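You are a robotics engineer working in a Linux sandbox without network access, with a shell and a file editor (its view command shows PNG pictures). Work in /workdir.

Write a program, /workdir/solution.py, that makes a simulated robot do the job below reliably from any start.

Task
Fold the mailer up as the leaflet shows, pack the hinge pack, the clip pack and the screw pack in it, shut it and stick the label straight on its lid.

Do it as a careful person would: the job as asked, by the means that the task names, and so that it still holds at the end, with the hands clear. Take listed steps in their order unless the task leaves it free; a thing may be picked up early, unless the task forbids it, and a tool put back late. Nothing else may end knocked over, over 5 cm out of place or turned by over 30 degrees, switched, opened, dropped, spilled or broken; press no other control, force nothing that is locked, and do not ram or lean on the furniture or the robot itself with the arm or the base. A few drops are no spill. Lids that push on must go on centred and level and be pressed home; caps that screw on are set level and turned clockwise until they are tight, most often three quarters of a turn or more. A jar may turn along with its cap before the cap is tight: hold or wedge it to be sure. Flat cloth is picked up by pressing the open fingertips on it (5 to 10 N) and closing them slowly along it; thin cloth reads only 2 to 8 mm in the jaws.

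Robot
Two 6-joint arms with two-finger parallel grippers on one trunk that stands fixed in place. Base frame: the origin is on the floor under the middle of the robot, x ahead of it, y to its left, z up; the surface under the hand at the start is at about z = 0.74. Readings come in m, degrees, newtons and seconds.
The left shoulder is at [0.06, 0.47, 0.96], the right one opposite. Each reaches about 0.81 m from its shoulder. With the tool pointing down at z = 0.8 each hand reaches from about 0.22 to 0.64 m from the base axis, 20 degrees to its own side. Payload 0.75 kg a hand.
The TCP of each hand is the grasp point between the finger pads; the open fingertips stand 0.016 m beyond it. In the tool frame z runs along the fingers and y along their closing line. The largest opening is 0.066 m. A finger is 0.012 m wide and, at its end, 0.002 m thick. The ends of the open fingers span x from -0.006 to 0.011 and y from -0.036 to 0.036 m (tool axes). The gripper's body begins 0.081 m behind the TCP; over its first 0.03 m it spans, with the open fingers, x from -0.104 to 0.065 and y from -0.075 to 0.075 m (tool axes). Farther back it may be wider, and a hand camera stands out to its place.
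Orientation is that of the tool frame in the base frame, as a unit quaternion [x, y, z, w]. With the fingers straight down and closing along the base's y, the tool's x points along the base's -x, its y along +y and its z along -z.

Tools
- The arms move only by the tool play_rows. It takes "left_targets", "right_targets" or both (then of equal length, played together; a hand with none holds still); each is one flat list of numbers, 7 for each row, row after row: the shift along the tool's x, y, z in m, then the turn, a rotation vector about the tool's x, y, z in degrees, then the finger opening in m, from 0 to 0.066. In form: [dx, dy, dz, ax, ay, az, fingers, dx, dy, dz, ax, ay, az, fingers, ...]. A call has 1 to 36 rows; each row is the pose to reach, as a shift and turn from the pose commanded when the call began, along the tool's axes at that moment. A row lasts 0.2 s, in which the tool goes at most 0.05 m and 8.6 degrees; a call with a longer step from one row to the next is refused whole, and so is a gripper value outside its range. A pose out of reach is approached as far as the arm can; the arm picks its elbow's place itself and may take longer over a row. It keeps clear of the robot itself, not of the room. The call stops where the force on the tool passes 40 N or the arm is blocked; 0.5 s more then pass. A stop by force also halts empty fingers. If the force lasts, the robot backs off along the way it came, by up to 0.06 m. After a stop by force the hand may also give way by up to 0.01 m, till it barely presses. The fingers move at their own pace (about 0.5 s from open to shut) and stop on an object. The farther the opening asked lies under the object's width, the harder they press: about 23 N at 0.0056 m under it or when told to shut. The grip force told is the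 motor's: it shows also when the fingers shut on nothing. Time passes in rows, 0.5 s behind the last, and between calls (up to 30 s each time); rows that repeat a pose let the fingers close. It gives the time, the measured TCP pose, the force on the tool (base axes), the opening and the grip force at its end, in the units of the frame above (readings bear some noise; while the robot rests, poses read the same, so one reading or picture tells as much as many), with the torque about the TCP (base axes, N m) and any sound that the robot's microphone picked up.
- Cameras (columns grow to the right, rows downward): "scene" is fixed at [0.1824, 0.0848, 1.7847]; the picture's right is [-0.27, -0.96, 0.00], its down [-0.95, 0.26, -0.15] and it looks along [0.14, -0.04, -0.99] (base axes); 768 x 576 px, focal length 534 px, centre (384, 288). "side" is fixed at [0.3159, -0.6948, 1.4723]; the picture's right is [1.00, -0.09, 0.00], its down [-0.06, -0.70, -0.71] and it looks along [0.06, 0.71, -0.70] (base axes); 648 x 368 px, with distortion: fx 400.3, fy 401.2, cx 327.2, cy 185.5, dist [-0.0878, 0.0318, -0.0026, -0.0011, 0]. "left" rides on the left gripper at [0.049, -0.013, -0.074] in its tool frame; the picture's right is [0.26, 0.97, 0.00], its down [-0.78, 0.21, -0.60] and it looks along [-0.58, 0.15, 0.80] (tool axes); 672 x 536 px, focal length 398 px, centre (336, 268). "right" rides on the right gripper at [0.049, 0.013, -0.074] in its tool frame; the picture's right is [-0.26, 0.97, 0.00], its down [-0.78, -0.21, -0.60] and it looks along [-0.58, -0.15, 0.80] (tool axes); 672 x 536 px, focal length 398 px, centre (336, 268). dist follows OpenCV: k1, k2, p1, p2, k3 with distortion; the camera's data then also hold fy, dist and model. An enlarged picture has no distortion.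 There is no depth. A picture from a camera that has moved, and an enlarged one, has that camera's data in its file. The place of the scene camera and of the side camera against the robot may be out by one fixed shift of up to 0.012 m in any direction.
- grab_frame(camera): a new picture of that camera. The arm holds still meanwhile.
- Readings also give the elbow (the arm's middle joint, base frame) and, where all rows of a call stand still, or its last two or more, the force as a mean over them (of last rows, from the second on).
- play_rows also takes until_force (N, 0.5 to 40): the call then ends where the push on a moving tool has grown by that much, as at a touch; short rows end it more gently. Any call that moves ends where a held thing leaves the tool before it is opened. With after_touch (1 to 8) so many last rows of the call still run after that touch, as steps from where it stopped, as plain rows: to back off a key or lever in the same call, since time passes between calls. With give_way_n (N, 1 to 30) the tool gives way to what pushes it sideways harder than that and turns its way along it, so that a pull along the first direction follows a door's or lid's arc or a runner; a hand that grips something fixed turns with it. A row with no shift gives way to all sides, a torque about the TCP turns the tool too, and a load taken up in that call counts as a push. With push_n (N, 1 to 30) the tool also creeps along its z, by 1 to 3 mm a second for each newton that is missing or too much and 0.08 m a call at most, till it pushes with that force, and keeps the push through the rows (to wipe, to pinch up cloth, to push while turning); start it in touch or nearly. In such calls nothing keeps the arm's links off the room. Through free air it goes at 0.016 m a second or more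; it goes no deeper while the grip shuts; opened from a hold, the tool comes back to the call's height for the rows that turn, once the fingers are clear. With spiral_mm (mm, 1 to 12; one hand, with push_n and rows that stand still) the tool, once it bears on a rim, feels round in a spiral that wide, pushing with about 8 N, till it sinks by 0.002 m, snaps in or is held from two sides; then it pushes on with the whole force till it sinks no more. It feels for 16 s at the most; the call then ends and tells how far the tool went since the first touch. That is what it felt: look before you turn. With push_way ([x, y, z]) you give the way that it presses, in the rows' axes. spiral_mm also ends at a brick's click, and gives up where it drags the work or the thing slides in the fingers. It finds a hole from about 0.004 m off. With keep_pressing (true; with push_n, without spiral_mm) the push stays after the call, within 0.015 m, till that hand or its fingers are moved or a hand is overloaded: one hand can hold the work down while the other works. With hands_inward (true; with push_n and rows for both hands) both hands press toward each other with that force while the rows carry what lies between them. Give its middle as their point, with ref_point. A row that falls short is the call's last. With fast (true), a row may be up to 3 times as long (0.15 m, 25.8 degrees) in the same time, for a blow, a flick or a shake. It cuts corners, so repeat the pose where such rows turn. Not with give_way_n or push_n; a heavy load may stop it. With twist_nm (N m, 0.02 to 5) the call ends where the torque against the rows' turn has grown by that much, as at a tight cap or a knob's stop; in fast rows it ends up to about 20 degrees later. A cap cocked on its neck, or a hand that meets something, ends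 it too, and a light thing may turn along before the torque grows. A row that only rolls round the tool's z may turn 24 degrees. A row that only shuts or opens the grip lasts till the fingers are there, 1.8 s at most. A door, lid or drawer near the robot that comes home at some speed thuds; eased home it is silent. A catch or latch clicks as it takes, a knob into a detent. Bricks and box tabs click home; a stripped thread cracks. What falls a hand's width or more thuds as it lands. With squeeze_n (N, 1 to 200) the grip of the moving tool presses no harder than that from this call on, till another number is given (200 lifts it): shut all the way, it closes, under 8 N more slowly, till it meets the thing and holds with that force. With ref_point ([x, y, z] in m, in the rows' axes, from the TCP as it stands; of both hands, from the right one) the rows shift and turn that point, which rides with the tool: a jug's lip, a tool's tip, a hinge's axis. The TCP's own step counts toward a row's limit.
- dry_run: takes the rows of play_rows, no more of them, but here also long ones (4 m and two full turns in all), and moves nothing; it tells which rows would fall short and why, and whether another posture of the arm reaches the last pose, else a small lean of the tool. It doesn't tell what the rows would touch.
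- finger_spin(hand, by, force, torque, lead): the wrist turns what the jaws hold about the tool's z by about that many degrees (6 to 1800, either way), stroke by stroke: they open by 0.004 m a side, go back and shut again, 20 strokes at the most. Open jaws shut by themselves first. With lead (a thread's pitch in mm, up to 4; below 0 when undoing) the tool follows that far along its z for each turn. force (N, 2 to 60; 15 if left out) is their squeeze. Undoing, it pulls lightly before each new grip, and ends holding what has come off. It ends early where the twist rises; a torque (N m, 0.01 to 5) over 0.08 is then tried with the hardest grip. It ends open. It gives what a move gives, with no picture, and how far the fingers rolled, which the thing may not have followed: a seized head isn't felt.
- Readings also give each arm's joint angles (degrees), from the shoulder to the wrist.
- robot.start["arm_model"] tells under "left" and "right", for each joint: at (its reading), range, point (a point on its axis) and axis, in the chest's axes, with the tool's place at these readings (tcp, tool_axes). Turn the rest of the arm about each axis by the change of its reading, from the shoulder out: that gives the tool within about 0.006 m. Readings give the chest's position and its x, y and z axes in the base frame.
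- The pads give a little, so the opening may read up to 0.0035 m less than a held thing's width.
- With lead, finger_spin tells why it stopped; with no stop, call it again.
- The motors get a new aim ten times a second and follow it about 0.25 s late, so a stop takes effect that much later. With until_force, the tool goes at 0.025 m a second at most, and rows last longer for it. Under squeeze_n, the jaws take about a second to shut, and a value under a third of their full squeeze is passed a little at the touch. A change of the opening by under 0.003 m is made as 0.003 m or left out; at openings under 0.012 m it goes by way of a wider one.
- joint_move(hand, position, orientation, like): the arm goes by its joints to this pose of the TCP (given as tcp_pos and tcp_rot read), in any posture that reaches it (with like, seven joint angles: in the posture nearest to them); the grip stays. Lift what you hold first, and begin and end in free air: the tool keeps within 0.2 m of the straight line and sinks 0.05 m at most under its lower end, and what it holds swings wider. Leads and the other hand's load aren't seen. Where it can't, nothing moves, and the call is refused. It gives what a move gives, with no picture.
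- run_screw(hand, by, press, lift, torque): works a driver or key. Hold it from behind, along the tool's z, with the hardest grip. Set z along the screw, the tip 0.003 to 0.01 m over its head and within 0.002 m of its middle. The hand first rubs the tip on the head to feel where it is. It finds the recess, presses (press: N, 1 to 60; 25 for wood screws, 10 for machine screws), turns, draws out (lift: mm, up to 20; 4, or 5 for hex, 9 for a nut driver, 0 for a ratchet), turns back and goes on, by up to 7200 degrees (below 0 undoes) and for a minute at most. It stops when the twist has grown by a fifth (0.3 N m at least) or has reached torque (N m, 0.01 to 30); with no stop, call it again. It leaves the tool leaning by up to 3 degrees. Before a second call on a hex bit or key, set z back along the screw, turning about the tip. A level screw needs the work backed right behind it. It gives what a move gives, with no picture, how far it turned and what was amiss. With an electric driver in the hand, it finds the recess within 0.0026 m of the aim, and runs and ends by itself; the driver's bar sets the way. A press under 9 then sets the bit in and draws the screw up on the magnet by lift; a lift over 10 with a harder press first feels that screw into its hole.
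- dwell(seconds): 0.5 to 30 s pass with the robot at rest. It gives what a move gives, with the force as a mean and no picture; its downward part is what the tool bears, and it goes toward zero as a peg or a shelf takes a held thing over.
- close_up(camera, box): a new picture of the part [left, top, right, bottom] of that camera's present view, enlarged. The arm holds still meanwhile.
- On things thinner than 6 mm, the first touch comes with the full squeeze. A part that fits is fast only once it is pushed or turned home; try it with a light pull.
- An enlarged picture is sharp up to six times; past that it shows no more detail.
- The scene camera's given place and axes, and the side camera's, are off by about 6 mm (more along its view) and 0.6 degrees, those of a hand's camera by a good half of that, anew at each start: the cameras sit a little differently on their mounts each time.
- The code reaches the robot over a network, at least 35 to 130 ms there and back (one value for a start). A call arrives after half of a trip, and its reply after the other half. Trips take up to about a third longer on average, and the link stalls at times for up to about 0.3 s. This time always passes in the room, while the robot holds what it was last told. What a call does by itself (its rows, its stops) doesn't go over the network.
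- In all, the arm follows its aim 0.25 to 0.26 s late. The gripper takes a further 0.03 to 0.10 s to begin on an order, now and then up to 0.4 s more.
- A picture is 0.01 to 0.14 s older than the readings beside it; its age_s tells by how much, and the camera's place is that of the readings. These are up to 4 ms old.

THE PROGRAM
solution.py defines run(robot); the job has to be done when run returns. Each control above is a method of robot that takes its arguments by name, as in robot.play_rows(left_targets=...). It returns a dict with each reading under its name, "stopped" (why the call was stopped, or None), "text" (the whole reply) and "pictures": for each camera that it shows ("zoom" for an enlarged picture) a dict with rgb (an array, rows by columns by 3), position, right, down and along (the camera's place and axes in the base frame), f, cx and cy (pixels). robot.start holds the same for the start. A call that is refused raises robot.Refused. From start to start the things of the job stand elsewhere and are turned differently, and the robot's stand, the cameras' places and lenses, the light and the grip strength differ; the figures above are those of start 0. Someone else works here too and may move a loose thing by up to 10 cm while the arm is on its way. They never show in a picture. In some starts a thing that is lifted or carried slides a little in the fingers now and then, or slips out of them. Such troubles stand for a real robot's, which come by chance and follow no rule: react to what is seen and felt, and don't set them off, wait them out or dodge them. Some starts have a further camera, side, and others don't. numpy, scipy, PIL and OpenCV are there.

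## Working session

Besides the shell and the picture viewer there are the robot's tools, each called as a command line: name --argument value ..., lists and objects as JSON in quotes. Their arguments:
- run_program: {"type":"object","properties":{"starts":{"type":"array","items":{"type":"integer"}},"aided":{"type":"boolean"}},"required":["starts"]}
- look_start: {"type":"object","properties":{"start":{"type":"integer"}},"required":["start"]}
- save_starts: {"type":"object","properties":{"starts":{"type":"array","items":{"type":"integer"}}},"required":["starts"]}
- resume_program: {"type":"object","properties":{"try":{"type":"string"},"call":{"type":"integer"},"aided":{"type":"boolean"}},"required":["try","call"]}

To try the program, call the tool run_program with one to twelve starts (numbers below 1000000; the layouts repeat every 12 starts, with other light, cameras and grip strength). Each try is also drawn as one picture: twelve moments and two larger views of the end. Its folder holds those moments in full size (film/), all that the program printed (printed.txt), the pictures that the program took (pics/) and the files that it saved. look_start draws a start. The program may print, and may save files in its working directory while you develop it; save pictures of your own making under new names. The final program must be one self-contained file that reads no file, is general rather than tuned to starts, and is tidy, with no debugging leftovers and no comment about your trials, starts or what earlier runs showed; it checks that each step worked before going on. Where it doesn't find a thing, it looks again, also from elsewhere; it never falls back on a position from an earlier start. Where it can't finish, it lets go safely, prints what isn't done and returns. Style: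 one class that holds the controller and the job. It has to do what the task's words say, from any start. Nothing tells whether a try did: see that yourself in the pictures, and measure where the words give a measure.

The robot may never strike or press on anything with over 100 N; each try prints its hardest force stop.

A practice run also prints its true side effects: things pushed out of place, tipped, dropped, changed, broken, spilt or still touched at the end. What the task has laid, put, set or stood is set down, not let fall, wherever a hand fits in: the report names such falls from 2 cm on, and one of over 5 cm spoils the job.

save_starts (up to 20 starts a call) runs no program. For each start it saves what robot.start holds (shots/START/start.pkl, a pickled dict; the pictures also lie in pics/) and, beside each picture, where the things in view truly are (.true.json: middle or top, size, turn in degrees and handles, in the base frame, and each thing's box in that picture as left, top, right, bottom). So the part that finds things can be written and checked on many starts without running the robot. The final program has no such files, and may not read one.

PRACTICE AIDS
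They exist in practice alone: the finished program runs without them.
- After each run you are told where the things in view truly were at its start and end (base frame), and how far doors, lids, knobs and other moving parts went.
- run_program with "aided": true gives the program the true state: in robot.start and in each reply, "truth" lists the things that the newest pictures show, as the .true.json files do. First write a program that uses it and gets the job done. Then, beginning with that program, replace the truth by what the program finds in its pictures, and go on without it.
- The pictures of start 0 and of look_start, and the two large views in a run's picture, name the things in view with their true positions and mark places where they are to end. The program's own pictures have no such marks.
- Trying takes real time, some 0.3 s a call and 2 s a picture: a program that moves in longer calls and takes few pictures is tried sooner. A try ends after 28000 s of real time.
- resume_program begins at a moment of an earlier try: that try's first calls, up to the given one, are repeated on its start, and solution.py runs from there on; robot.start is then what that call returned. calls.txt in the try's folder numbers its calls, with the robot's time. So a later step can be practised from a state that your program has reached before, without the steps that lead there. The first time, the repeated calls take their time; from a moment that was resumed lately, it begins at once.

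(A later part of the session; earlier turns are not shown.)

run_program --starts '[222,224]'

```text
start 222: the program ran to its end; ended at 1118 s after 692 calls; force stops 1, the hardest at 44 N; side effects: none; picture: runs/147_start222/film.png
truly, at the start (base frame, m): mailer middle [0.508, 0.097, 0.741], turned 86.0 degrees; hinge pack middle [0.343, 0.304, 0.748], turned 1.0 degrees; mailer inside top [0.504, 0.098, 0.743], turned 86.0 degrees; clip pack middle [0.611, 0.439, 0.748], turned -79.0 degrees; screw pack middle [0.447, 0.422, 0.748], turned -105.0 degrees; label middle [0.46, -0.365, 0.815], turned -56.0 degrees; mailer right lid wing middle [0.353, 0.215, 0.741], turned to 0.0 degrees (shut 90.0, open 0.0); mailer right back ear middle [0.436, 0.221, 0.741], turned to 0.0 degrees (shut 90.0, open 0.0); mailer right inner wall middle [0.52, 0.284, 0.741], turned to 0.0 degrees (shut 90.0, open 0.0); mailer right wall top middle [0.518, 0.254, 0.741], turned to 0.0 degrees (shut 90.0, open 0.0); mailer left lid wing middle [0.339, 0.001, 0.741], turned to 0.0 degrees (shut 90.0, open 0.0); mailer right outer wall middle [0.516, 0.223, 0.741], turned to -0.0 degrees (shut 90.0, open 0.0); mailer tuck flap middle [0.271, 0.113, 0.741], turned to -0.0 degrees (shut 90.0, open 0.0); mailer lid middle [0.347, 0.108, 0.741], turned to -0.0 degrees (shut 90.0, open 0.0); mailer left back ear middle [0.42, -0.016, 0.741], turned to 0.0 degrees (shut 90.0, open 0.0); mailer back wall middle [0.426, 0.103, 0.741], turned to -0.0 degrees (shut 90.0, open 0.0)
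truly, at the end (base frame, m): mailer middle [0.384, 0.037, 0.741], turned -88.0 degrees; hinge pack middle [0.396, -0.009, 0.751], turned -175.0 degrees; mailer inside top [0.388, 0.037, 0.743], turned -88.0 degrees; clip pack middle [0.388, 0.092, 0.751], turned -178.0 degrees; screw pack middle [0.39, 0.042, 0.751], turned -178.0 degrees; label middle [0.46, -0.365, 0.815], turned -56.0 degrees; label feeder middle [0.493, -0.343, 0.777], turned -56.0 degrees; mailer left lid wing middle [0.434, 0.146, 0.85], turned to 6.6 degrees (shut 90.0, open 0.0); mailer left wall top middle [0.381, 0.132, 0.796], turned to 94.7 degrees (shut 90.0, open 0.0); mailer left front ear middle [0.35, 0.131, 0.768], turned to 89.5 degrees (shut 90.0, open 0.0); mailer left outer wall middle [0.381, 0.136, 0.769], turned to 89.5 degrees (shut 90.0, open 0.0); mailer left inner wall middle [0.381, 0.129, 0.769], turned to 84.5 degrees (shut 90.0, open 0.0); mailer left back ear middle [0.411, 0.133, 0.768], turned to 89.5 degrees (shut 90.0, open 0.0); mailer right lid wing middle [0.443, -0.068, 0.85], turned to -1.3 degrees (shut 90.0, open 0.0); mailer tuck flap middle [0.441, 0.039, 0.925], turned to 0.1 degrees (shut 90.0, open 0.0); mailer right wall top middle [0.387, -0.058, 0.796], turned to 93.1 degrees (shut 90.0, open 0.0)
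truly, parts that move: mailer right lid wing turns from 90 (shut) to 0 (open) degrees: 0 at the start, -1.3 to 0.1 on the way, -1.3 at the end; mailer right back ear turns from 90 (shut) to 0 (open) degrees: 0 at the start, -31.8 to 158.4 on the way, 89.5 at the end; mailer right inner wall turns from 90 (shut) to 0 (open) degrees: 0 at the start, 0 to 108.7 on the way, 86.1 at the end; mailer right wall top turns from 90 (shut) to 0 (open) degrees: 0 at the start, -0.8 to 98.9 on the way, 93.1 at the end; mailer left lid wing turns from 90 (shut) to 0 (open) degrees: 0 at the start, -0.5 to 30.1 on the way, 6.6 at the end; mailer right outer wall turns from 90 (shut) to 0 (open) degrees: -0 at the start, -0 to 90.6 on the way, 89.5 at the end; mailer tuck flap turns from 90 (shut) to 0 (open) degrees: -0 at the start, -0 to 0.1 on the way, 0.1 at the end; mailer lid turns from 90 (shut) to 0 (open) degrees: -0 at the start, -1.4 to 8.3 on the way, -0.4 at the end

start 224: the program ran to its end; ended at 1177 s after 680 calls; force stops 0; side effects: none; picture: runs/147_start224/film.png
truly, at the start (base frame, m): mailer middle [0.362, 0.045, 0.741], turned -106.0 degrees; hinge pack middle [0.403, 0.446, 0.748], turned 23.0 degrees; mailer inside top [0.365, 0.044, 0.743], turned -106.0 degrees; clip pack middle [0.505, 0.281, 0.748], turned -174.0 degrees; screw pack middle [0.555, 0.214, 0.748], turned 92.0 degrees; label middle [0.396, -0.329, 0.815], turned -90.0 degrees; mailer left inner wall middle [0.412, 0.226, 0.741], turned to 0.0 degrees (shut 90.0, open 0.0); mailer left wall top middle [0.404, 0.197, 0.741], turned to 0.0 degrees (shut 90.0, open 0.0); mailer left outer wall middle [0.395, 0.167, 0.741], turned to -0.0 degrees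 (shut 90.0, open 0.0); mailer left front ear middle [0.316, 0.181, 0.741], turned to -0.0 degrees (shut 90.0, open 0.0); mailer right front ear middle [0.253, -0.047, 0.741], turned to -0.0 degrees (shut 90.0, open 0.0); mailer right outer wall middle [0.328, -0.076, 0.741], turned to -0.0 degrees (shut 90.0, open 0.0); mailer right wall top middle [0.32, -0.106, 0.741], turned to 0.0 degrees (shut 90.0, open 0.0); mailer left back ear middle [0.471, 0.138, 0.741], turned to 0.0 degrees (shut 90.0, open 0.0); mailer right inner wall middle [0.311, -0.135, 0.741], turned to 0.0 degrees (shut 90.0, open 0.0); mailer right back ear middle [0.407, -0.09, 0.741], turned to 0.0 degrees (shut 90.0, open 0.0)
truly, at the end (base frame, m): mailer middle [0.375, 0.044, 0.741], turned -88.0 degrees; hinge pack middle [0.385, -0.001, 0.751], turned -177.0 degrees; mailer inside top [0.379, 0.044, 0.743], turned -88.0 degrees; clip pack middle [0.377, 0.099, 0.751], turned -177.0 degrees; screw pack middle [0.377, 0.049, 0.751], turned 3.0 degrees; label middle [0.396, -0.329, 0.815], turned -90.0 degrees; label feeder middle [0.436, -0.329, 0.777], turned -90.0 degrees; mailer left lid wing middle [0.423, 0.152, 0.85], turned to 6.8 degrees (shut 90.0, open 0.0); mailer left wall top middle [0.371, 0.139, 0.796], turned to 93.5 degrees (shut 90.0, open 0.0); mailer left front ear middle [0.341, 0.138, 0.768], turned to 89.5 degrees (shut 90.0, open 0.0); mailer left outer wall middle [0.371, 0.142, 0.769], turned to 89.5 degrees (shut 90.0, open 0.0); mailer left inner wall middle [0.372, 0.135, 0.769], turned to 85.8 degrees (shut 90.0, open 0.0); mailer left back ear middle [0.402, 0.14, 0.768], turned to 89.5 degrees (shut 90.0, open 0.0); mailer tuck flap middle [0.43, 0.046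, 0.925], turned to 0.1 degrees (shut 90.0, open 0.0); mailer right lid wing middle [0.433, -0.061, 0.85], turned to -1.3 degrees (shut 90.0, open 0.0); mailer right wall top middle [0.378, -0.051, 0.796], turned to 92.9 degrees (shut 90.0, open 0.0)
truly, parts that move: mailer left inner wall turns from 90 (shut) to 0 (open) degrees: 0 at the start, 0 to 109.5 on the way, 85.8 at the end; mailer left wall top turns from 90 (shut) to 0 (open) degrees: 0 at the start, -1.2 to 98.1 on the way, 93.5 at the end; mailer left outer wall turns from 90 (shut) to 0 (open) degrees: -0 at the start, -0 to 93.1 on the way, 89.5 at the end; mailer left front ear turns from 90 (shut) to 0 (open) degrees: -0 at the start, -62.5 to 156 on the way, 89.5 at the end; mailer right front ear turns from 90 (shut) to 0 (open) degrees: -0 at the start, -62.5 to 166.4 on the way, 89.5 at the end; mailer right outer wall turns from 90 (shut) to 0 (open) degrees: -0 at the start, -0 to 90.6 on the way, 89.5 at the end; mailer right wall top turns from 90 (shut) to 0 (open) degrees: 0 at the start, -1.4 to 98.6 on the way, 92.9 at the end; mailer left back ear turns from 90 (shut) to 0 (open) degrees: 0 at the start, -46.2 to 134 on the way, 89.5 at the end
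```

```bash
cd /workdir; grep -v '^~' runs/147_start222/log.txt | cut -c1-200 | head -70; ls runs/146_start222 runs/146_start224
```

```text
blank [  0.96 504.    84.    87.  ]
blank [  0.96 504.    84.    87.  ]
blank [  0.96 428.   -68.    39.  ]
blank [  0.94 384.   -96.     3.  ]
blank [   0.95  364.   -104.    330.  ]
blank [  0.96 348.   -48.   288.  ]
blank [  0.94 340.   -28.   273.  ]
blank [  0.95 340.   -16.   270.  ]
blank [  0.95 340.   -16.   270.  ]
locate hinge pack (array([342.66, 304.55, 739.62]), np.float64(1.2994222083440015), array([70, 42, 17])) 6.635706684061668
locate clip pack (array([608.28, 438.86, 739.62]), np.float64(101.06311149233835), array([70, 36, 17])) 13.882682660362667
locate screw pack (array([445.45, 421.27, 739.62]), np.float64(75.21978107983307), array([55, 36, 17])) 13.206965731529113
seen hinge pack (array([343.04, 305.15, 739.62]), np.float64(1.1655270604592594), array([70, 42, 17])) 3.2383136040566085 [0.38 0.6  0.  ]
slide hinge pack [342.66 304.55 756.62] [340.   330.   756.62]
locate hinge pack (array([338.83, 327.42, 739.62]), np.float64(1.148408915667096), array([70, 42, 17])) 7.953941351479297
locate clip pack (array([608.26, 438.84, 739.62]), np.float64(100.96650212532127), array([70, 36, 17])) 14.332074804172848
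locate screw pack (array([445.45, 421.29, 739.62]), np.float64(75.21204564078779), array([55, 36, 17])) 14.213389252509662
===== raising the lid 0 227 263.9
== checkpoint raising_the_lid0 call 227 t=263.9
crank 4.5 -1.0 -0.8 [-2.39 -0.81 -1.54]
held t=323.1 l p=[-98.1   8.9 130.6] err=[-1.4 -1.2 -1.6] rot=[ 0.1  0.2 -0.4] op=66.1
     fit 0.996 [342.2 -13.9] -88.7 front=4 back=49
===== the front wall 0 260 333.0
== checkpoint the_front_wall0 call 260 t=333.0
     fit 0.996 [387.4 -14.9] -87.9 front=2 back=46
crank 6.5 -0.1 -0.9 [ 1.2  -0.49  2.35]
  more 7.7 2.5
  more 5.0 4.1
  more 3.6 5.0
held t=400.9 l p=[37.   5.9 34.3] err=[ 1.6 -2.2 -1.8] rot=[ 0.2  0.4 -0.5] op=66.1
     fit 0.96 [388.4 -14.6] -88.1 front=93 back=44
aside [386.  -5.]
===== the back wall 0 307 410.0
== checkpoint the_back_wall0 call 307 t=410.0
  more 2.7 0.4
held t=442.9 l p=[-79.9 -30.9 101.1] err=[ 0.1 -0.7 -0.9] rot=[ 0.3  0.5 -0.7] op=0.0
  more 12.3 2.6
  more 8.5 4.4
STOP 328 stopped in row 2 (right hand): the force on the tool passed its limit at 44 N (the readings are from after the stop); the commanded pose is now the measured one
Trouble with the back wall: stopped in row 2 (right hand): the force on the tool passed its limit at 44 N (the readings are from after the stop); the commanded pose is now the measured one
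     fit 0.664 [348.8 -14.4] -75.8 front=98 back=79
     fit 0.984 [353.6 -13.3] -74.7 front=92 back=80
===== the back wall 1 336 467.6
== checkpoint the_back_wall1 call 336 t=467.6
     fit 0.992 [388.   -7.2] -86.1 front=85 back=77
  more 14.1 3.1
  more 10.2 5.0
held t=521.3 l p=[-67.7  -7.2  38.5] err=[ 2.3 -2.   3.4] rot=[ 3.   0.9 -2.5] op=0.0
     fit 0.997 [386.6  -3.9] -84.6 front=86 back=88
===== the left ears 0 369 530.3
== checkpoint the_left_ears0 call 369 t=530.3
  more -2.1 -0.3
  more -2.8 -0.6
  more -2.9 -1.0
  more -2.5 -1.3
held t=565.0 l p=[-63.8 -33.1  29.3] err=[ 1.6  0.4 -0.9] rot=[-0.  -0.2 -0.1] op=0.0
held t=589.1 l p=[-66.5  33.4  28.9] err=[-1.1  1.1 -0.4] rot=[-0.1  0.1  0.4] op=0.0
     fit 0.996 [387.5  -3. ] -84.8 front=81 back=77 frontEL=90 backEL=87 wingL=11
===== the left side wall 0 395 599.1
== checkpoint the_left_side_wall0 call 395 t=599.1
crank 4.0 -0.1 1.7 [-2.75  0.25 -0.87]
  more -3.4 -1.5
     fit 0.994 [386.8  -3.3] -84.8 front=81 back=79 outerL=51 topL=35 innerL=11
===== the left inner wall 0 428 664.4
== checkpoint the_left_inner_wall0 call 428 t=664.4
nudged t=680.7 l p=[-71.8  50.8  70.3] err=[-1.8  2.4  0.9] rot=[ 0.2  0.1 -0.1] op=0.0
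nudged t=694.6 l p=[-39.  -42.6  42. ] err=[  1.  -10.6  -2. ] rot=[-0.4  0.4 -1.1] op=30.5
  more 1.6 0.2
drawn t=698.0 l p=[-40.3 -71.9  43.3] err=[-0.3  0.7 -0.7] rot=[ 0.  -0.   0.2] op=30.0
tip [-126.45    0.    103.69]
runs/146_start222:

runs/146_start224:
```

```bash
cd /workdir; cat src/c_cal.py
```

```text
    # ------------------------------------------------------------------ cameras and calibration
    def scene_view(self, middle=None, width=None):
        """A picture of the scene camera; with a middle (base frame), enlarged to that width there."""
        if middle is None:
            view = View(self.call("grab_frame", camera="scene")["pictures"]["scene"], self.cast["scene"])
        else:
            size = A(self.scene.rgb.shape[1::-1])
            half = size / 2 * min(1, width * self.scene.f / norm(middle - self.scene.place) / size[0])
            at = np.clip(self.scene.pixel(middle), half, size - half)
            box = [int(v) for v in (*(at - half), *(at + half))]
            view = View(self.call("close_up", camera="scene", box=box)["pictures"]["zoom"], self.cast["scene"])
        view.told = view.place, view.axes
        view.place, view.axes = view.place + self.scene_fix[:3], rotation(self.scene_fix[3:]) @ view.axes
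        return view

    def hand_view(self, h):
        view = View(self.call("grab_frame", camera=h)["pictures"][h], self.cast[h])
        place, tool = self.reading(h)
        view.hand, view.joints = h, self.joints(h)
        view.seat = (view.place - place) @ tool, tool.T @ view.axes
        return self.seat(view)

    def seat(self, view, own=False):
        """Puts a hand camera where it truly is, in the base frame or in that of its own fingertips."""
        place, tool = (np.zeros(3), np.eye(3)) if own else self.true_pose(view.hand, view.joints)
        mount = self.mount[view.hand]
        view.place, view.axes = place + tool @ (view.seat[0] + mount[:3]), tool @ rotation(mount[3:]) @ view.seat[1]
        return view

    def looks(self, h, *vantages):
        """Views in which to seek a thing: the scene camera's, then also a hand's, with that hand over each vantage."""
        yield self.scene_view()
        for vantage in vantages:
            self.fly(**{h: (self.local([*vantage, self.table + 220]), pointing(-self.yaw, 85), 66)})
            yield self.scene_view()
            yield self.hand_view(h)

    def plan_view(self, view, height, pitch=3.0):
        """The picture as a map of a level plane; gives it with the base coordinates of its pixels."""
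        grid = np.stack([*np.meshgrid(np.arange(100, 800, pitch), np.arange(-600, 650, pitch), indexing="ij")], -1)
        at = view.pixel(np.dstack([grid, np.full(grid.shape[:2], height)])).astype(np.float32) - 0.5
        return cv2.remap(view.soft, at[..., 0], at[..., 1], cv2.INTER_LINEAR), grid

    def colour_cast(self, view):
        """The tint that light and camera give to the grey table, which is the least warm thing about the work place."""
        colours, grid = self.plan_view(view, self.table, 6.0)
        colours = colours[(abs(grid - [430, 0]) < [170, 520]).all(-1) & (colours.min(2) > 30)]
        tints = colours / colours.mean(1, keepdims=True)
        coolest = tints[np.argsort(tints[:, 0] - tints[:, 2])[:len(tints) // 2]]
        return np.median(coolest, 0) if len(coolest) else 1

    @staticmethod
    def cardness(rgb):
        """From 0 to 1: how much a colour looks like brown card."""
        r, g, b = np.moveaxis(rgb, -1, 0)
        warmth, hue = (r - b) / (r + b + 10), (g - b) / (np.maximum(r - b, 0) + 3)
        return np.clip((warmth - 0.08) / 0.08, 0, 1) * (warmth < 0.62) * (hue > 0.25) * (hue < 1.0)

    def seek_blank(self, view):
        """Seeks the flat blank anywhere on the table; gives its frame as (x, y, yaw), or None."""
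        colours, grid = self.plan_view(view, self.table + 3, 4.0)
        card = cv2.copyMakeBorder(self.cardness(colours).astype(np.float32) - 0.5,
                                  *[72] * 4, cv2.BORDER_CONSTANT, value=-0.5)
        best = (-1,)
        for yaw in range(0, 360, 3):
            shape = np.zeros((145, 145), np.uint8)
            corners = (OUTLINE @ turn("z", yaw)[:2, :2].T / 4 + 72)[:, ::-1]
            cv2.fillPoly(shape, [np.round(corners * 16).astype(np.int32)], 1, shift=4)
            pattern = 2.0 * shape - cv2.dilate(shape, np.ones((9, 9), np.uint8))
            _, score, _, (j, i) = cv2.minMaxLoc(cv2.matchTemplate(card, pattern.astype(np.float32), cv2.TM_CCORR))
            best = max(best, (2 * score / abs(pattern).sum(), *grid[i, j], yaw))
        print('blank', np.round(best, 2))
        return A(best[1:]) if best[0] > 0.55 else None

    def blank_marks(self, view, frame, table, reach, hidden=None):
        """Edge points of the flat blank as a picture shows them: which, at what pixel, normal and weight."""
        axes = turn("z", frame[2])
        points, outward = EDGE @ axes.T + [frame[0], frame[1], table], EDGE_OUT @ axes.T
        brown = view.soft[..., 0] - view.soft[..., 2]
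        at, normal, fall = view.edges(brown, points, np.cross([0, 0, 1], outward), outward, reach, hidden)
        good = (fall > 0.25 * np.percentile(brown, 85)) & ((points - view.place) @ view.axes[:, 2] > 20)
        good &= ~EDGE_SLOT | (reach <= 8)
        facing = ((view.place - points) * outward).sum(1) / norm(view.place - points) > 0.15
        return good, at[good], normal[good], np.where(facing, 0.3, 1.0)[good]

    @staticmethod
    def blank_misfit(view, frame, table, marks):
        good, at, normal, weight = marks
        points = EDGE[good] @ turn("z", frame[2]).T + [frame[0], frame[1], table]
        return weight * ((view.pixel(points) - at) * normal).sum(1)

    def find_blank(self):
        """Sets the mailer's frame from the scene camera's view of the flat blank; gives that view."""
        self.park(*HANDS)
        frames = map(self.seek_blank, self.looks("left", (400, 570), (260, 200), (260, 0)))
        frame = next((frame for frame in frames if frame is not None), None)
        if frame is None:
            raise Trouble("the blank is not to be seen")
        self.park(*HANDS)
        view = self.scene_view(A([*frame[:2], self.table]) + turn("z", frame[2]) @ [0, 50, 0], 660)
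        for reach in (16, 8, 4, 3):
            marks = self.blank_marks(view, frame, self.table, reach)
            frame = least_squares(lambda x: self.blank_misfit(view, x, self.table, marks), frame,
                                  loss="cauchy", f_scale=reach / 6).x
        self.origin, self.yaw = A([*frame[:2], self.table]), wrap(frame[2])
        return view

    @staticmethod
    def finger_points(opening, back):
        """Corners of both fingers so far behind their ends: [finger, inner or outer, -x or +x side]."""
        half, thick, slope_in, slope_out, slope_low, slope_high = FINGER
        back = A(back, float)[:, None, None, None]
        x = A([-half, half]) + back * A([-slope_low, slope_high])
        y = A([-1, 1])[:, None, None] * (opening / 2 + A([[0], [thick]]) + back * A([[slope_in], [slope_out]]))
        return np.stack(np.broadcast_arrays(x, y, -back), -1)

    def finger_edges(self, opening):
        """Points, directions and outward ways of the fingers' outline as their own camera sees it."""
        c = self.finger_points(opening, np.r_[0, np.linspace(3, 28, 12)])
        points, along, outward = [], [], []
        for k in (0, 1):
            for line, out in ((c[1:, k, 1, 1], c[1:, k, 1, 1] - c[1:, k, 0, 0]),
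                              (c[1:, k, 0, 0], c[1:, k, 0, 0] - c[1:, k, 1, 1]),
                              (np.linspace(*c[0, k, 0], 12)[2:-2], A([[0, 1 - 2 * k, 1.0]] * 8))):
                points += [line]
                along += [np.gradient(line, axis=0)]
                outward += [0.1 * out]
        return map(np.vstack, (points, along, outward))

    def finger_mask(self, view, margin):
        """The part of a hand camera's picture that its open fingers hide."""
        mask = np.zeros(view.rgb.shape[:2], np.uint8)
        self.seat(view, own=True)
        corners = self.finger_points(66, [0, 55])
        for k in (0, 1):
            hull = cv2.convexHull(view.pixel(corners[:, k].reshape(-1, 3)).clip(-9999, 9999).astype(np.int32))
            cv2.fillConvexPoly(mask, hull, 1)
        self.seat(view)
        return cv2.dilate(mask, np.ones((2 * margin + 1,) * 2, np.uint8))

    def finger_marks(self, views, reach):
        view = self.seat(views[0], own=True)
        dark = -np.mean([v.soft[..., 0] for v in views], 0)
        at, normal, fall = view.edges(dark, *self.finger_edges(66), reach)
        return at, normal * (fall > 8)[:, None]

    def finger_misfit(self, view, marks):
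        points = next(self.finger_edges(66))
        return ((self.seat(view, own=True).pixel(points) - marks[0]) * marks[1]).sum(1)

    def survey(self):
        """Pictures of the blank by both hand cameras."""
        views = []
        for h in HANDS:
            for pose in SURVEY:
                place, tool = posed(h, pose[3:], *pose[:3])
                self.fly(**{h: (self.local([*HOME, TABLE] + turn("z", -90) @ place),
                                turn("z", -90 - self.yaw) @ tool, 66)})
                self.call("dwell", seconds=0.5)
                views.append(self.hand_view(h))
            self.park(h)
        return views

    def fit_mount(self, views):
        """Fits a hand camera's place to the outline of its fingers; gives their edge marks."""
        h = views[0].hand

        def misfit(mount):
            self.mount[h] = mount
            return np.r_[self.finger_misfit(views[0], marks), mount / ARM_SPREAD[15:]]

        for reach in (30, 15, 6, 3):
            marks = self.finger_marks(views, reach)
            self.mount[h] = least_squares(misfit, self.mount[h], loss="cauchy", f_scale=max(1, reach / 6)).x
        return self.finger_marks(views, 3)

    def calibrate(self, views):
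        """Fits the errors of the arms, the camera mounts and the blank's frame to the hand cameras' pictures."""
        own = {h: [v for v in views if v.hand == h] for h in HANDS}
        fingers = {h: self.fit_mount(own[h]) for h in HANDS}
        hidden = {h: self.finger_mask(own[h][0], 7) for h in HANDS}
        spread = np.r_[12, 12, 1, 1.5, ARM_SPREAD, ARM_SPREAD]
        narrow = spread * np.r_[[1] * 4, [*[1] * 6, *[0.2] * 9, *[1] * 6] * 2]      # while the marks are still rough
        prior = np.r_[self.origin[:2], self.yaw, TABLE, np.zeros(42)]
        x = np.concatenate([prior[:4]] + [part[h] for h in HANDS
                                          for part in (self.zero, self.shift, self.wrist, self.mount)])

        def adopt(x):
            for h, errors in zip(HANDS, x[4:].reshape(2, -1)):
                self.zero[h], self.shift[h], self.wrist[h], self.mount[h] = np.split(errors, [6, 9, 15])

        def misfits(x):
            adopt(x)
            return ([3 * self.finger_misfit(own[h][0], fingers[h]) for h in HANDS]
                    + [self.blank_misfit(self.seat(v), x[:3], x[3], m) for v, m in zip(views, marks)])

        for reach in (60, 40, 24, 14, 8, 5, 4):
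            adopt(x)
            marks = [self.blank_marks(self.seat(v), x[:3], x[3], reach, hidden[v.hand]) for v in views]
            scale, leeway = max(reach / 5, 1), spread if reach < 20 else narrow
            for _ in range(4):
                error = np.concatenate(misfits(x))
                slope = A([(np.concatenate(misfits(x + 0.01 * e)) - error) / 0.01 for e in np.eye(len(x))]).T
                weight = 1 / (1 + (error / scale) ** 2) / (4 * scale) ** 2
                x = x - np.linalg.solve(slope.T * weight @ slope + np.diag(leeway ** -2.0),
                                        slope.T @ (weight * error) + (x - prior) / leeway ** 2)
        errors = [abs(e) for e in misfits(x)[2:]]
        self.table, self.origin, self.yaw = x[3], x[[0, 1, 3]], wrap(x[2])
        return all(sum((e < 2).sum() for e, v in zip(errors, views) if v.hand == h) > 400 for h in HANDS)

    def fix_scene(self, view):
        """Shifts and turns the scene camera so that it sees the blank where the hands do."""
        frame, (place, axes), x = [*self.origin[:2], self.yaw], view.told, self.scene_fix

        def misfit(x):
            view.place, view.axes = place + x[:3], rotation(x[3:]) @ axes
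            return np.r_[self.blank_misfit(view, frame, self.table, marks), 4 * x / [8, 8, 9, 0.5, 0.5, 0.5]]

        for reach in (45, 20, 8, 4, 3):
            marks = self.blank_marks(view, frame, self.table, reach)
            x = least_squares(misfit, x, loss="soft_l1", f_scale=max(1, reach / 6)).x
            misfit(x)
        self.scene_fix = x
```

```bash
cd /workdir; cat dev/off.py | head -40; cat src/h_label.py; grep -n "ROOM\|FEEDER\|^HOME\|_WORK\|^HAND\|def clearance" -A1 src/a_head.py | head -70
```

```text
# offline helper: exec the sources
import glob,sys,os,builtins
src=''.join(open(f).read() for f in sorted(glob.glob('/workdir/src/[a-y]_*.py')))+open('/workdir/src/dev.py').read()
exec(compile(src,'solution','exec'),globals())
print=builtins.print
class NoRobot:
    def __init__(s,n): s.start=pickle.load(open(f'/workdir/shots/{n%12}/start.pkl','rb'))
    # ------------------------------------------------------------------ the label
    def seek_label(self, view):
        """Where a view best shows a white label on a dark feeder, its free end towards the robot; as a label pose."""
        colours, grid = self.plan_view(view, self.table + FEEDER_HEIGHT, 2.5)
        white = np.log(cv2.morphologyEx(colours.min(2), cv2.MORPH_CLOSE, np.ones((5, 5), np.uint8)) + 15)
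        shown = colours.any(2)
        white = cv2.copyMakeBorder(np.where(shown, white, np.median(white[shown])), *[45] * 4, cv2.BORDER_REPLICATE)
        near = np.uint8((abs(grid - [470, -380]) < [190, 200]).all(-1))     # within the right hand's reach
        offsets, best = np.moveaxis(np.mgrid[-45:46, -45:46], 0, -1) * 2.5, (-np.inf,)
        for yaw in range(-175, 0, 5):
            x, y = np.moveaxis(offsets @ turn("z", yaw)[:2, :2], -1, 0)
            label = (abs(x) < 28) & (abs(y) < 41)
            parts = [(abs(x - beside) < 11) & (abs(y - 25) < 38) for beside in (44, -44)]
            parts.append((abs(x) < 50) & (abs(y - 68) < 22))
            light, *dark = (cv2.matchTemplate(white, np.float32(part / part.sum()), cv2.TM_CCORR)
                            for part in (label, *parts))
            _, score, _, (j, i) = cv2.minMaxLoc(light - np.max(dark, 0), near)
            best = max(best, (score, *grid[i, j], yaw))
        self.cost = best[0]
        return A([*best[1:3], self.table + FEEDER_HEIGHT, best[3], 0, 0])

    @staticmethod
    def label_axes(pose):
        return turn("z", pose[3]) @ turn("x", -pose[4]) @ turn("y", pose[5])

    def fit_label(self, view, guess, spread, start=-50):
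        """Fits the label's pose (base place, yaw, dip, roll) to its outline beyond `start`; None if it isn't there."""
        scale = view.f / norm(guess[:3] - view.place)
        white = np.log(cv2.morphologyEx(view.soft[..., 2], cv2.MORPH_CLOSE,
                                        np.ones((2 * int(1.5 * scale) + 3,) * 2, np.uint8)) + 15)
        rim, out = LABEL_RIM[LABEL_RIM[:, 1] > start], LABEL_OUT[LABEL_RIM[:, 1] > start]

        def misfit(pose):
            error = ((view.pixel(pose[:3] + rim @ self.label_axes(pose).T) - at) * normal).sum(1)[fall > 0.1]
            return np.r_[np.arcsinh(error / (reach / 6)), (pose - guess) / spread]

        pose = guess
        for reach in np.maximum(3, scale * A([14, 10, 5, 2, 1])):
            axes = self.label_axes(pose)
            at, normal, fall = view.edges(white, pose[:3] + rim @ axes.T,
                                          np.cross(UP, out) @ axes.T, out @ axes.T, reach)
            pose = least_squares(misfit, pose, max_nfev=20).x
        self.cost = (abs(misfit(pose)[:-6]) < 1.7).sum() / len(rim)
        return pose if (abs(misfit(pose)[:-6]) < 1.7).sum() > 0.55 * len(rim) else None

    def label_on_feeder(self, view):
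        pose = self.seek_label(view)
        return self.fit_label(view if view.hand else self.scene_view(pose[:3], 260), pose, A([8, 8, 0.5, 8, 0.5, 0.5]))

    def find_label(self):
        """The label's pose on its feeder, by the scene camera or else by the right hand's from several places."""
        for view in self.looks("right", (400, -570), (300, -360)):
            pose = self.label_on_feeder(view)
            if pose is not None:
                return pose
        raise Trouble("the label is not on its feeder")

    def take_label(self, h):
        """Grips the label by the end that stands out over its feeder and peels it off.

        The jaws come on from the inner side, and more steeply where the wrist would else meet the arm's own foot."""
        def grasp(x, y, z, opening=None):
            axes = turn("z", pose[3] - self.yaw)
            return self.local(pose[:3]) + axes @ [x, y, z], axes @ pointing(90, pitch, 90), opening

        pose = self.find_label()
        for pitch in range(28, 53, 4):
            wrists = [self.world(place - 216 * tool[:, 2]) for place, tool, _ in (grasp(-25, -50, 0), grasp(0, -29, 0))]
            if norm(A(wrists)[:, :2] - [60, -470]).min() > 128:
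                break
        print('label', pose, self.cost, pitch)
        self.rebend(h, -1)
        self.fly(**{h: grasp(-25, -50, 44, 66)})
        self.settle(h, within=2)
        pose = self.fit_label(self.hand_view(h), pose, A([8, 8, 8, 3, 3, 3]))
        if pose is None:
            raise Trouble("the hand's camera does not show the label")
        print('label', pose, self.cost)
        self.go(h, grasp(-54, -32, 36, 30), grasp(-54, -30, 2), step=14)
        self.settle(h, within=1.5)
        self.go(h, grasp(0, -29, 2), step=9)
        self.settle(h, within=1.2)
        self.go(h, (None, None, 0), (None,), (None,), squeeze_n=15)
        self.go(h, *[grasp(0, y, z) for y, z in ((-26, 12), (-20, 30), (-13, 60), (-13, 95))], step=6)

    def aim_label(self, h):
        """Holds the label over its place on the lid, steering by the scene camera."""
        place, yaw, bias = LABEL_PLACE + [0, -16, 50], 0, np.zeros(3)
        self.fly(**{h: (place + 30 * UP, pointing(90, 28, 90))})
        for _ in range(5):
            self.go(h, (place, pointing(90 + yaw, 28, 90)), step=12)
            self.settle(h)
            self.fit(self.scene_view(self.world([0, 0, 30]), 420))
            tip, tool = self.pose(h)
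            guess = np.r_[self.world(tip + 23 * tool[:, 2] - 2.5 * UP) + bias, self.yaw + yaw, 35, 0]
            pose = self.fit_label(self.scene_view(guess[:3], 240), guess, A([8, 8, 1, 5, 1, 1]), -12)
            if pose is None:
                if self.label_on_feeder(self.scene_view()) is not None:
                    raise Trouble("the label has stayed on its feeder")
                continue
            far = self.local(pose[:3] + 42.5 * self.label_axes(pose)[:, 1])
            miss, askew = (LABEL_PLACE + [0, 41, 0] - far) * [1, 1, 0], wrap(self.yaw - pose[3])
            print('aim', pose, self.cost, miss, askew); self.ang()
            if norm(miss) < 2 and abs(askew) < 0.8:
                return
            bias += pose[:3] - guess[:3]
            place, yaw = (far + miss + turn("z", askew) @ (tip - far)) * [1, 1, 0] + place * UP, yaw + askew

    def lay_label(self, h):
        """Lays the label down from its far edge on; the other hand holds it there while the finger is drawn out."""
        over = self.aim(h)[0] * [1, 1, 0] + LABEL_PLACE * UP
        self.go(h, *[(over + [0, y, z],) for y, z in ((0, 37), (-4, 30), (-8.5, 21), (-11, 12), (-12, 6))], step=3)
        self.press(8, **{OTHER[h]: (LABEL_PLACE + [0, 18, 3], pointing(90 + 90 * SIDE[OTHER[h]], 62))})
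        self.go(h, (None, None, 7), (None,), (over + [0, -22, 8],), step=3)
        self.go(h, (over + [0, -34, 12],), step=5)
        self.go(h, (over + [25, -34, 30],), (over + [60, -22, 80],), step=15)
        self.release(OTHER[h], up=70)

    def dab_label(self, h):
        """Presses the label down all over; rubbing would shift the mailer."""
        tool = pointing(90, 84)
        self.fly(**{h: (LABEL_PLACE + [0, 34, 30], tool, 0)})
        for opening, places in ((0, (34, 11, -11, -34)), (44, (-35, -12, 12, 35))):
            for y in places:
                above = LABEL_PLACE + [0, y, 12]
                self.go(h, (above, tool, opening), (None,), step=12)
                self.settle(h, within=2.5)
                self.go(h, (above - 12 * UP,), (None, None, None, -11 * UP), *[(None,)] * 5,
                        (None, None, None, 0 * UP), (above,), step=6)
        self.go(h, (above + 50 * UP,))

    def labelled(self):
        """Whether the label lies straight on the lid, clear of its edges."""
        guess = np.r_[self.world(LABEL_PLACE), self.yaw, 0, 0]
        pose = self.fit_label(self.scene_view(guess[:3], 240), guess, A([8, 8, 0.5, 5, 1, 1]))
        print('labelled', None if pose is None else (self.local(pose[:3]), wrap(pose[3] - self.yaw)), self.cost)
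        if pose is None:
            return False
        return abs(wrap(pose[3] - self.yaw)) < 4 and abs(self.local(pose[:3])[1] - LABEL_PLACE[1]) < 9

    def stick_label(self):
        self.take_label("right")
        self.aim_label("right")
        self.lay_label("right")
13:HANDS = ("left", "right")
14-SIDE = {"left": -1, "right": 1}     # the end of the mailer (sign of its x) that a hand serves
--
29:HAND_BOXES = A([((-10, -9, -20), (8, 9, 0)), ((-20, -20, -50), (14, 20, -20)), ((-30, -36, -97), (20, 36, -50)),
30-                ((-35, -76, -125), (20, 76, -97)), ((30, -24, -112), (64, 24, -82)),
--
32:HAND = A([point for box in HAND_BOXES
33-          for point in product(*(np.linspace(a, b, 2 + (b - a) // 20) for a, b in zip(*box)))])
--
35:ROOM = A([(180, y, 833) for y in range(-600, 600, 15)]
36-         + [(615 + 0.45 * z, y, TABLE + z) for y in range(-300, 300, 20) for z in range(0, 260, 20)])
--
44:HOME, LEFT_WORK, RIGHT_WORK, LABEL_WORK = A([(338, -15.0), (386, -15), (380, 40), (394, 40)])
45-# Each pack: its strongest colour and by how much at least, its size, and its place on the mailer's floor.
--
56:FEEDER_HEIGHT = 75
57-LABEL_PLACE = A([20, 2, 56.5])
--
142:def clearance(points, place, tool, opening=0, laden=False):
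143-    """How far a hand in this pose, with a pack in it if it is laden, stays from the nearest of these points."""
```

```bash
cd /workdir; grep -n "^~" runs/147_start222/log.txt | sed -n 1,110p | cut -c1-190 | awk 'NR>18' | head -75
```

```text
22:~ 81 t=101.4 l p=[ 80.8 146.5   2.6] e=[-3.3 -0.  -0.4] F=[  1.9  -3.  -12. ] op=0 | r p=[-141.7   51.2    2.4] e=[-8.3  6.1 -0.6] F=[ -0.7   1.8 -12. ] op=0
23:~ 82 t=102.4 l p=[ 81.5 145.5   2.6] e=[-2.6 -1.  -0.4] F=[  2.2  -3.  -12. ] op=0 | r p=[-141.    50.5    2.6] e=[-7.6  5.4 -0.4] F=[  0.7   0.8 -12. ] op=0
24:~ 83 t=103.4 l p=[ 82.8 144.3   2.8] e=[-1.3 -2.2 -0.2] F=[  2.2  -3.  -12. ] op=0 | r p=[-137.9   45.8    2.7] e=[-4.5  0.7 -0.3] F=[  2.   -0.1 -12. ] op=0
25:~ 84 t=105.6 l p=[ 82.1 144.4  33.1] e=[-2.  -2.1  0.1] F=[0. 0. 0.] op=0 | r p=[-136.5   46.4   34.5] e=[-3.1  1.3  1.5] F=[0. 0. 0.] op=0
27:~ 89 t=112.0 l p=[-42.9 172.5  10.5] e=[-2.9  2.5 -0.5] F=[0. 0. 0.] op=0 | r p=[ 59.9 -49.3  10.2] e=[-0.1  0.7 -0.8] F=[0. 0. 0.] op=0
28:~ 90 t=112.8 l p=[-38.9 168.6  11.4] e=[ 1.1 -1.4  0.4] F=[0. 0. 0.] op=0 | r p=[ 59.2 -49.4  10.2] e=[-0.8  0.6 -0.8] F=[0. 0. 0.] op=0
29:~ 91 t=113.6 l p=[-38.  170.7  11.6] e=[2.  0.7 0.6] F=[0. 0. 0.] op=0 | r p=[ 61.5 -49.7  14.2] e=[1.5 0.3 3.2] F=[0. 0. 0.] op=0
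30:~ 92 t=114.4 l p=[-41.1 170.6  10.8] e=[-1.1  0.6 -0.2] F=[0. 0. 0.] op=0 | r p=[ 57.9 -52.4   7.7] e=[-2.1 -2.4 -3.3] F=[0. 0. 0.] op=0
31:~ 93 t=115.2 l p=[-40.8 169.7  10.8] e=[-0.8 -0.3 -0.2] F=[0. 0. 0.] op=0 | r p=[ 60.  -50.6  11.9] e=[-0.  -0.6  0.9] F=[0. 0. 0.] op=0
32:~ 94 t=116.6 l p=[-41.2 169.7   2.9] e=[-1.2 -0.3 -0.1] F=[  0.   0. -12.] op=0 | r p=[ 61.6 -48.4   3.2] e=[1.6 1.6 0.2] F=[  0.   0. -12.] op=0
33:~ 95 t=121.2 l p=[ 41.5 159.9   2.4] e=[-3.4 -3.3 -0.6] F=[  2.5  -2.1 -12. ] op=0 | r p=[-120.1  -18.7    2.4] e=[-7.9  1.7 -0.6] F=[ -3.    1.7 -12. ] op=0
34:~ 96 t=122.2 l p=[ 41.7 159.7   2.5] e=[-3.2 -3.5 -0.5] F=[  2.8  -1.9 -12. ] op=0 | r p=[-121.6  -17.7    2.6] e=[-9.4  2.7 -0.4] F=[ -1.8   1.4 -12. ] op=0
35:~ 97 t=123.3 l p=[ 41.8 159.6   2.4] e=[-3.1 -3.6 -0.6] F=[  3.1  -1.6 -12. ] op=0 | r p=[-121.5  -17.7    2.6] e=[-9.3  2.7 -0.4] F=[ -0.4   1.  -12. ] op=0
36:~ 98 t=124.2 l p=[ 43.3 159.    2.5] e=[-1.6 -4.2 -0.5] F=[  3.3  -1.3 -12. ] op=0 | r p=[-119.4  -18.5    2.6] e=[-7.2  1.9 -0.4] F=[  1.    0.6 -12. ] op=0
37:~ 99 t=126.5 l p=[ 43.1 160.4  31.4] e=[-1.8 -2.8 -1.6] F=[0. 0. 0.] op=0 | r p=[-114.4  -18.5   33.8] e=[-2.2  1.9  0.8] F=[0. 0. 0.] op=0
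39:~ 104 t=133.0 l p=[-80.1 170.6   9.6] e=[-0.1  0.6 -1.4] F=[0. 0. 0.] op=0 | r p=[ 56.4 -30.7  10.7] e=[-3.6 -0.7 -0.3] F=[0. 0. 0.] op=0
40:~ 105 t=133.9 l p=[-81.2 169.2  11.3] e=[-1.2 -0.8  0.3] F=[0. 0. 0.] op=0 | r p=[ 59.6 -30.1   9.5] e=[-0.4 -0.1 -1.5] F=[0. 0. 0.] op=0
41:~ 106 t=134.7 l p=[-80.5 170.4  11.1] e=[-0.5  0.4  0.1] F=[0. 0. 0.] op=0 | r p=[ 60.  -29.    9.7] e=[ 0.   1.  -1.3] F=[0. 0. 0.] op=0
42:~ 107 t=135.5 r p=[ 60.9 -31.9  11.7] e=[ 0.9 -1.9  0.7] F=[0. 0. 0.] op=0
43:~ 108 t=136.3 l p=[-78.6 170.2  10.4] e=[ 1.4  0.2 -0.6] F=[0. 0. 0.] op=0 | r p=[ 61.5 -31.9  10.1] e=[ 1.5 -1.9 -0.9] F=[0. 0. 0.] op=0
44:~ 109 t=137.7 l p=[-79.1 170.1   2.7] e=[ 0.9  0.1 -0.3] F=[  0.   0. -12.] op=0 | r p=[ 60.9 -32.8   3.1] e=[ 0.9 -2.8  0.1] F=[  0.   0. -12.] op=0
45:~ 110 t=141.5 l p=[ 42.6 222.6   2.1] e=[ 1.4  4.2 -0.9] F=[  3.4  -0.1 -12. ] op=0 | r p=[-60.3  -4.8   2.6] e=[ 0.3 -1.3 -0.4] F=[ -2.9   1.7 -12. ] op=0
46:~ 111 t=142.5 l p=[ 43.  222.6   2.1] e=[ 1.7  4.2 -0.9] F=[  3.3  -0.4 -12. ] op=0 | r p=[-60.5  -4.6   2.6] e=[ 0.1 -1.1 -0.4] F=[ -2.9   1.7 -12. ] op=0
47:~ 112 t=143.6 l p=[ 43.1 222.4   2.3] e=[ 1.9  3.9 -0.7] F=[  3.2  -0.7 -12. ] op=0 | r p=[-60.7  -4.4   2.6] e=[-0.1 -1.  -0.4] F=[ -2.9   1.7 -12. ] op=0
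48:~ 113 t=144.6 l p=[ 43.7 222.1   2.2] e=[ 2.4  3.7 -0.8] F=[  3.   -0.9 -12. ] op=0 | r p=[-61.1  -4.1   2.4] e=[-0.5 -0.7 -0.6] F=[ -2.9   1.7 -12. ] op=0
49:~ 114 t=146.8 l p=[ 44.5 221.7  34.7] e=[3.2 3.3 1.7] F=[0. 0. 0.] op=0 | r p=[-60.   -3.1  35.1] e=[0.6 0.4 2.1] F=[0. 0. 0.] op=0
51:~ 119 t=153.2 l p=[-83.9 165.7   9.1] e=[-3.9 -4.3 -1.9] F=[0. 0. 0.] op=0 | r p=[ 60.  -29.2   9.5] e=[-0.   0.8 -1.5] F=[0. 0. 0.] op=0
52:~ 120 t=154.4 l p=[-79.9 168.9   9. ] e=[ 0.1 -1.1 -2. ] F=[0. 0. 0.] op=0 | r p=[ 60.4 -31.3   9.4] e=[ 0.4 -1.3 -1.6] F=[0. 0. 0.] op=0
53:~ 121 t=155.2 l p=[-78.5 169.9  12.8] e=[ 1.5 -0.1  1.8] F=[0. 0. 0.] op=0 | r p=[ 59.3 -29.9  11.9] e=[-0.7  0.1  0.9] F=[0. 0. 0.] op=0
54:~ 122 t=155.9 l p=[-80.5 171.4  11. ] e=[-0.5  1.4 -0. ] F=[0. 0. 0.] op=0 | r p=[ 59.3 -29.7  12.5] e=[-0.7  0.3  1.5] F=[0. 0. 0.] op=0
55:~ 123 t=156.9 l p=[-82.4 172.3   9.3] e=[-2.4  2.3 -1.7] F=[0. 0. 0.] op=0 | r p=[ 59.4 -30.5  11.3] e=[-0.6 -0.5  0.3] F=[0. 0. 0.] op=0
56:~ 124 t=158.3 l p=[-81.7 172.4   2.3] e=[-1.7  2.4 -0.7] F=[  0.   0. -12.] op=0 | r p=[ 59.5 -30.3   2.8] e=[-0.5 -0.3 -0.2] F=[  0.   0. -12.] op=0
57:~ 125 t=160.6 l p=[-59.3 190.2   2.1] e=[-0.9  2.6 -0.9] F=[  2.4   1.3 -12. ] op=0 | r p=[ 15.7 -49.    2.6] e=[ 3.1 -3.  -0.4] F=[ -3.   -0.8 -12. ] op=0
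58:~ 126 t=161.6 l p=[-59.1 190.5   2.1] e=[-0.6  2.9 -0.9] F=[  2.4   1.3 -12. ] op=0 | r p=[ 14.5 -48.6   2.7] e=[ 1.9 -2.7 -0.3] F=[ -4.1   0.3 -12. ] op=0
59:~ 127 t=162.6 l p=[-59.  190.6   2.2] e=[-0.6  3.1 -0.8] F=[  2.4   1.3 -12. ] op=0 | r p=[  9.5 -48.4   2.5] e=[-3.1 -2.4 -0.5] F=[ -4.8   1.3 -12. ] op=0
60:~ 128 t=163.7 l p=[-59.  190.9   2.2] e=[-0.6  3.3 -0.8] F=[  2.5   1.1 -12. ] op=0 | r p=[  9.2 -48.5   2.4] e=[-3.4 -2.5 -0.6] F=[ -4.5   1.5 -12. ] op=0
61:~ 129 t=165.9 l p=[-56.3 193.8  35.8] e=[2.2 6.2 2.8] F=[0. 0. 0.] op=0 | r p=[ 10.1 -46.3  35. ] e=[-2.5 -0.3  2. ] F=[0. 0. 0.] op=0
63:~ 134 t=172.6 l p=[-81.4 167.7  10.4] e=[-1.4 -2.3 -0.6] F=[0. 0. 0.] op=0 | r p=[ 59.1 -31.3   9.8] e=[-0.9 -1.3 -1.2] F=[0. 0. 0.] op=0
64:~ 135 t=173.3 l p=[-81.1 167.    7.3] e=[-1.1 -3.  -3.7] F=[0. 0. 0.] op=0 | r p=[ 59.5 -31.6  11.5] e=[-0.5 -1.6  0.5] F=[0. 0. 0.] op=0
65:~ 136 t=174.2 l p=[-78.7 170.8  11.7] e=[1.3 0.8 0.7] F=[0. 0. 0.] op=0 | r p=[ 58.4 -28.6  12.8] e=[-1.6  1.4  1.8] F=[0. 0. 0.] op=0
66:~ 137 t=175.0 l p=[-79.1 172.3  13.3] e=[0.9 2.3 2.3] F=[0. 0. 0.] op=0 | r p=[ 59.9 -29.   10.9] e=[-0.1  1.  -0.1] F=[0. 0. 0.] op=0
67:~ 138 t=175.8 l p=[-80.3 171.9  13.2] e=[-0.3  1.9  2.2] F=[0. 0. 0.] op=0 | r p=[ 62.2 -29.1  11.3] e=[2.2 0.9 0.3] F=[0. 0. 0.] op=0
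68:~ 139 t=177.2 l p=[-81.1 171.7   2.4] e=[-1.1  1.7 -0.6] F=[  0.   0. -12.] op=0 | r p=[ 63.  -30.3   2.9] e=[ 3.  -0.3 -0.1] F=[  0.   0. -12.] op=0
69:~ 140 t=178.6 l p=[-82.4 173.2   2.4] e=[-2.1  1.7 -0.6] F=[ -0.1   0.5 -12. ] op=0 | r p=[ 56.  -32.5   2.6] e=[11.   5.5 -0.4] F=[ -2.2  -1.1 -12. ] op=0
70:~ 141 t=179.7 l p=[-82.9 173.6   2.2] e=[-2.6  2.1 -0.8] F=[ -0.1   0.5 -12. ] op=0 | r p=[ 46.7 -37.6   2.8] e=[ 1.6  0.5 -0.2] F=[ -3.6  -1.8 -12. ] op=0
71:~ 142 t=180.7 l p=[-83.  173.6   2.2] e=[-2.7  2.1 -0.8] F=[  0.1   0.4 -12. ] op=0 | r p=[ 46.2 -37.8   2.7] e=[ 1.2  0.3 -0.3] F=[ -3.6  -1.8 -12. ] op=0
72:~ 143 t=181.7 l p=[-83.  173.6   2.3] e=[-2.7  2.1 -0.7] F=[  0.3   0.2 -12. ] op=0 | r p=[ 45.9 -38.    2.7] e=[ 0.8 -0.  -0.3] F=[ -3.6  -1.8 -12. ] op=0
73:~ 144 t=183.9 l p=[-80.1 176.7  38.7] e=[0.2 5.2 5.7] F=[0. 0. 0.] op=0 | r p=[ 45.2 -37.1  32.2] e=[ 0.2  0.9 -0.8] F=[0. 0. 0.] op=0
81:~ 213 t=253.9 l p=[-320.8    9.6   26. ] e=[ 0.9 -0.7  1. ] F=[0. 0. 0.] op=0
82:~ 214 t=254.7 l p=[-324.4    9.2   23.1] e=[-2.6 -1.2 -1.9] F=[0. 0. 0.] op=0
83:~ 215 t=255.6 l p=[-321.2   11.2   24.5] e=[ 0.6  0.8 -0.5] F=[0. 0. 0.] op=0
84:~ 216 t=256.4 l p=[-320.5   11.9   25.2] e=[1.2 1.5 0.2] F=[0. 0. 0.] op=0
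85:~ 217 t=257.3 l p=[-320.1   11.9   25.7] e=[1.7 1.6 0.7] F=[0. 0. 0.] op=0
86:~ 218 t=258.5 l p=[-321.1    9.9   18. ] e=[ 0.6 -0.4  1. ] F=[ 0.  0. -6.] op=0
87:~ 219 t=259.7 l p=[-344.3    6.5   17.9] e=[ 2.3 -1.3  0.9] F=[-1.4 -0.1 -6. ] op=0
88:~ 220 t=261.7 l p=[-347.1    5.8   45.9] e=[-0.4 -2.  -1.1] F=[0. 0. 0.] op=10
94:~ 229 t=268.3 r p=[ 69.1 181.5  10.9] e=[-0.9  1.5 -0.1] F=[0. 0. 0.] op=0
95:~ 230 t=269.2 r p=[ 69.9 177.4  10.9] e=[-0.1 -2.6 -0.1] F=[0. 0. 0.] op=0
96:~ 231 t=270.0 r p=[ 69.9 179.3  11.9] e=[-0.1 -0.7  0.9] F=[0. 0. 0.] op=0
97:~ 232 t=270.8 r p=[ 70.4 179.8  11.1] e=[ 0.4 -0.2  0.1] F=[0. 0. 0.] op=0
98:~ 233 t=272.8 r p=[ 70.2 181.    4.7] e=[0.2 1.  1.7] F=[  0.   0. -22.] op=0
99:~ 235 t=276.2 l p=[-108.4  179.5    9.7] e=[ 0.6 -0.5 -0.9] F=[0. 0. 0.] op=66 | r p=[ 70.1 181.    4.7] e=[0.1 1.  1.7] F=[  0.   0. -22.] op=0
100:~ 236 t=277.6 l p=[-107.7  178.6    3.6] e=[ 0.3 -1.4 -1. ] F=[ 0.  0. -4.] op=66 | r p=[ 70.1 181.    4.7] e=[0.1 1.  1.7] F=[  0.   0. -22.] op=0
101:~ 237 t=279.0 l p=[-100.7  177.2    4. ] e=[-0.6 -2.8  0.4] F=[ 3.  -0.  -1.5] op=66 | r p=[ 70.2 181.3   4.6] e=[0.2 1.3 1.6] F=[ -2.4   0.  -22. ] op=0
102:~ 238 t=280.0 l p=[-100.6  177.2    4. ] e=[-0.6 -2.8  0.4] F=[ 3. -0. -5.] op=66 | r p=[ 70.2 181.3   4.6] e=[0.2 1.3 1.6] F=[ -2.4   0.  -22. ] op=0
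103:~ 239 t=281.0 l p=[-100.8  177.8    4.1] e=[-0.8 -2.2  0.6] F=[ 4.5 -0.   0. ] op=66 | r p=[ 70.2 181.5   4.5] e=[0.2 1.5 1.5] F=[ -3.6   0.  -22. ] op=0
104:~ 240 t=283.9 l p=[-94.7 179.2  27.2] e=[-2.4 -0.8 -1.5] F=[ 2.8 -0.  -0.3] op=66 | r p=[ 70.6 181.5   4.4] e=[0.6 1.5 1.4] F=[ -2.2   0.  -22. ] op=0
106:~ 241 t=285.1 l p=[-109.1  180.    29.5] e=[-0.   0.   0.8] F=[0. 0. 0.] op=66 | r p=[ 70.6 181.2   4.5] e=[0.6 1.2 1.5] F=[  0.   0. -22.] op=0
107:~ 242 t=287.7 r p=[ 71.5 181.   33.1] e=[1.5 1.  0.1] F=[0. 0. 0.] op=0
108:~ 244 t=292.6 r p=[ 21.6 -17.2  15. ] e=[-3.4 -1.2  1. ] F=[0. 0. 0.] op=66
109:~ 245 t=293.5 r p=[ 26.  -15.4  13.7] e=[ 1.   0.6 -0.3] F=[0. 0. 0.] op=66
110:~ 246 t=294.2 r p=[ 25.7 -15.1  14.2] e=[0.7 0.9 0.2] F=[0. 0. 0.] op=66
111:~ 247 t=295.1 r p=[ 24.7 -15.6  14.3] e=[-0.3  0.4  0.3] F=[0. 0. 0.] op=66
112:~ 248 t=297.1 r p=[ 26.6 -14.4   5.9] e=[ 1.6  1.6 -0.1] F=[  0.   0. -22.] op=66
113:~ 250 t=301.4 l p=[-114.1  181.1   34.5] e=[-0.5  1.1  0.1] F=[0. 0. 0.] op=66 | r p=[ 26.5 -14.2   6.1] e=[1.5 1.8 0.1] F=[  0.   0. -22.] op=66
```

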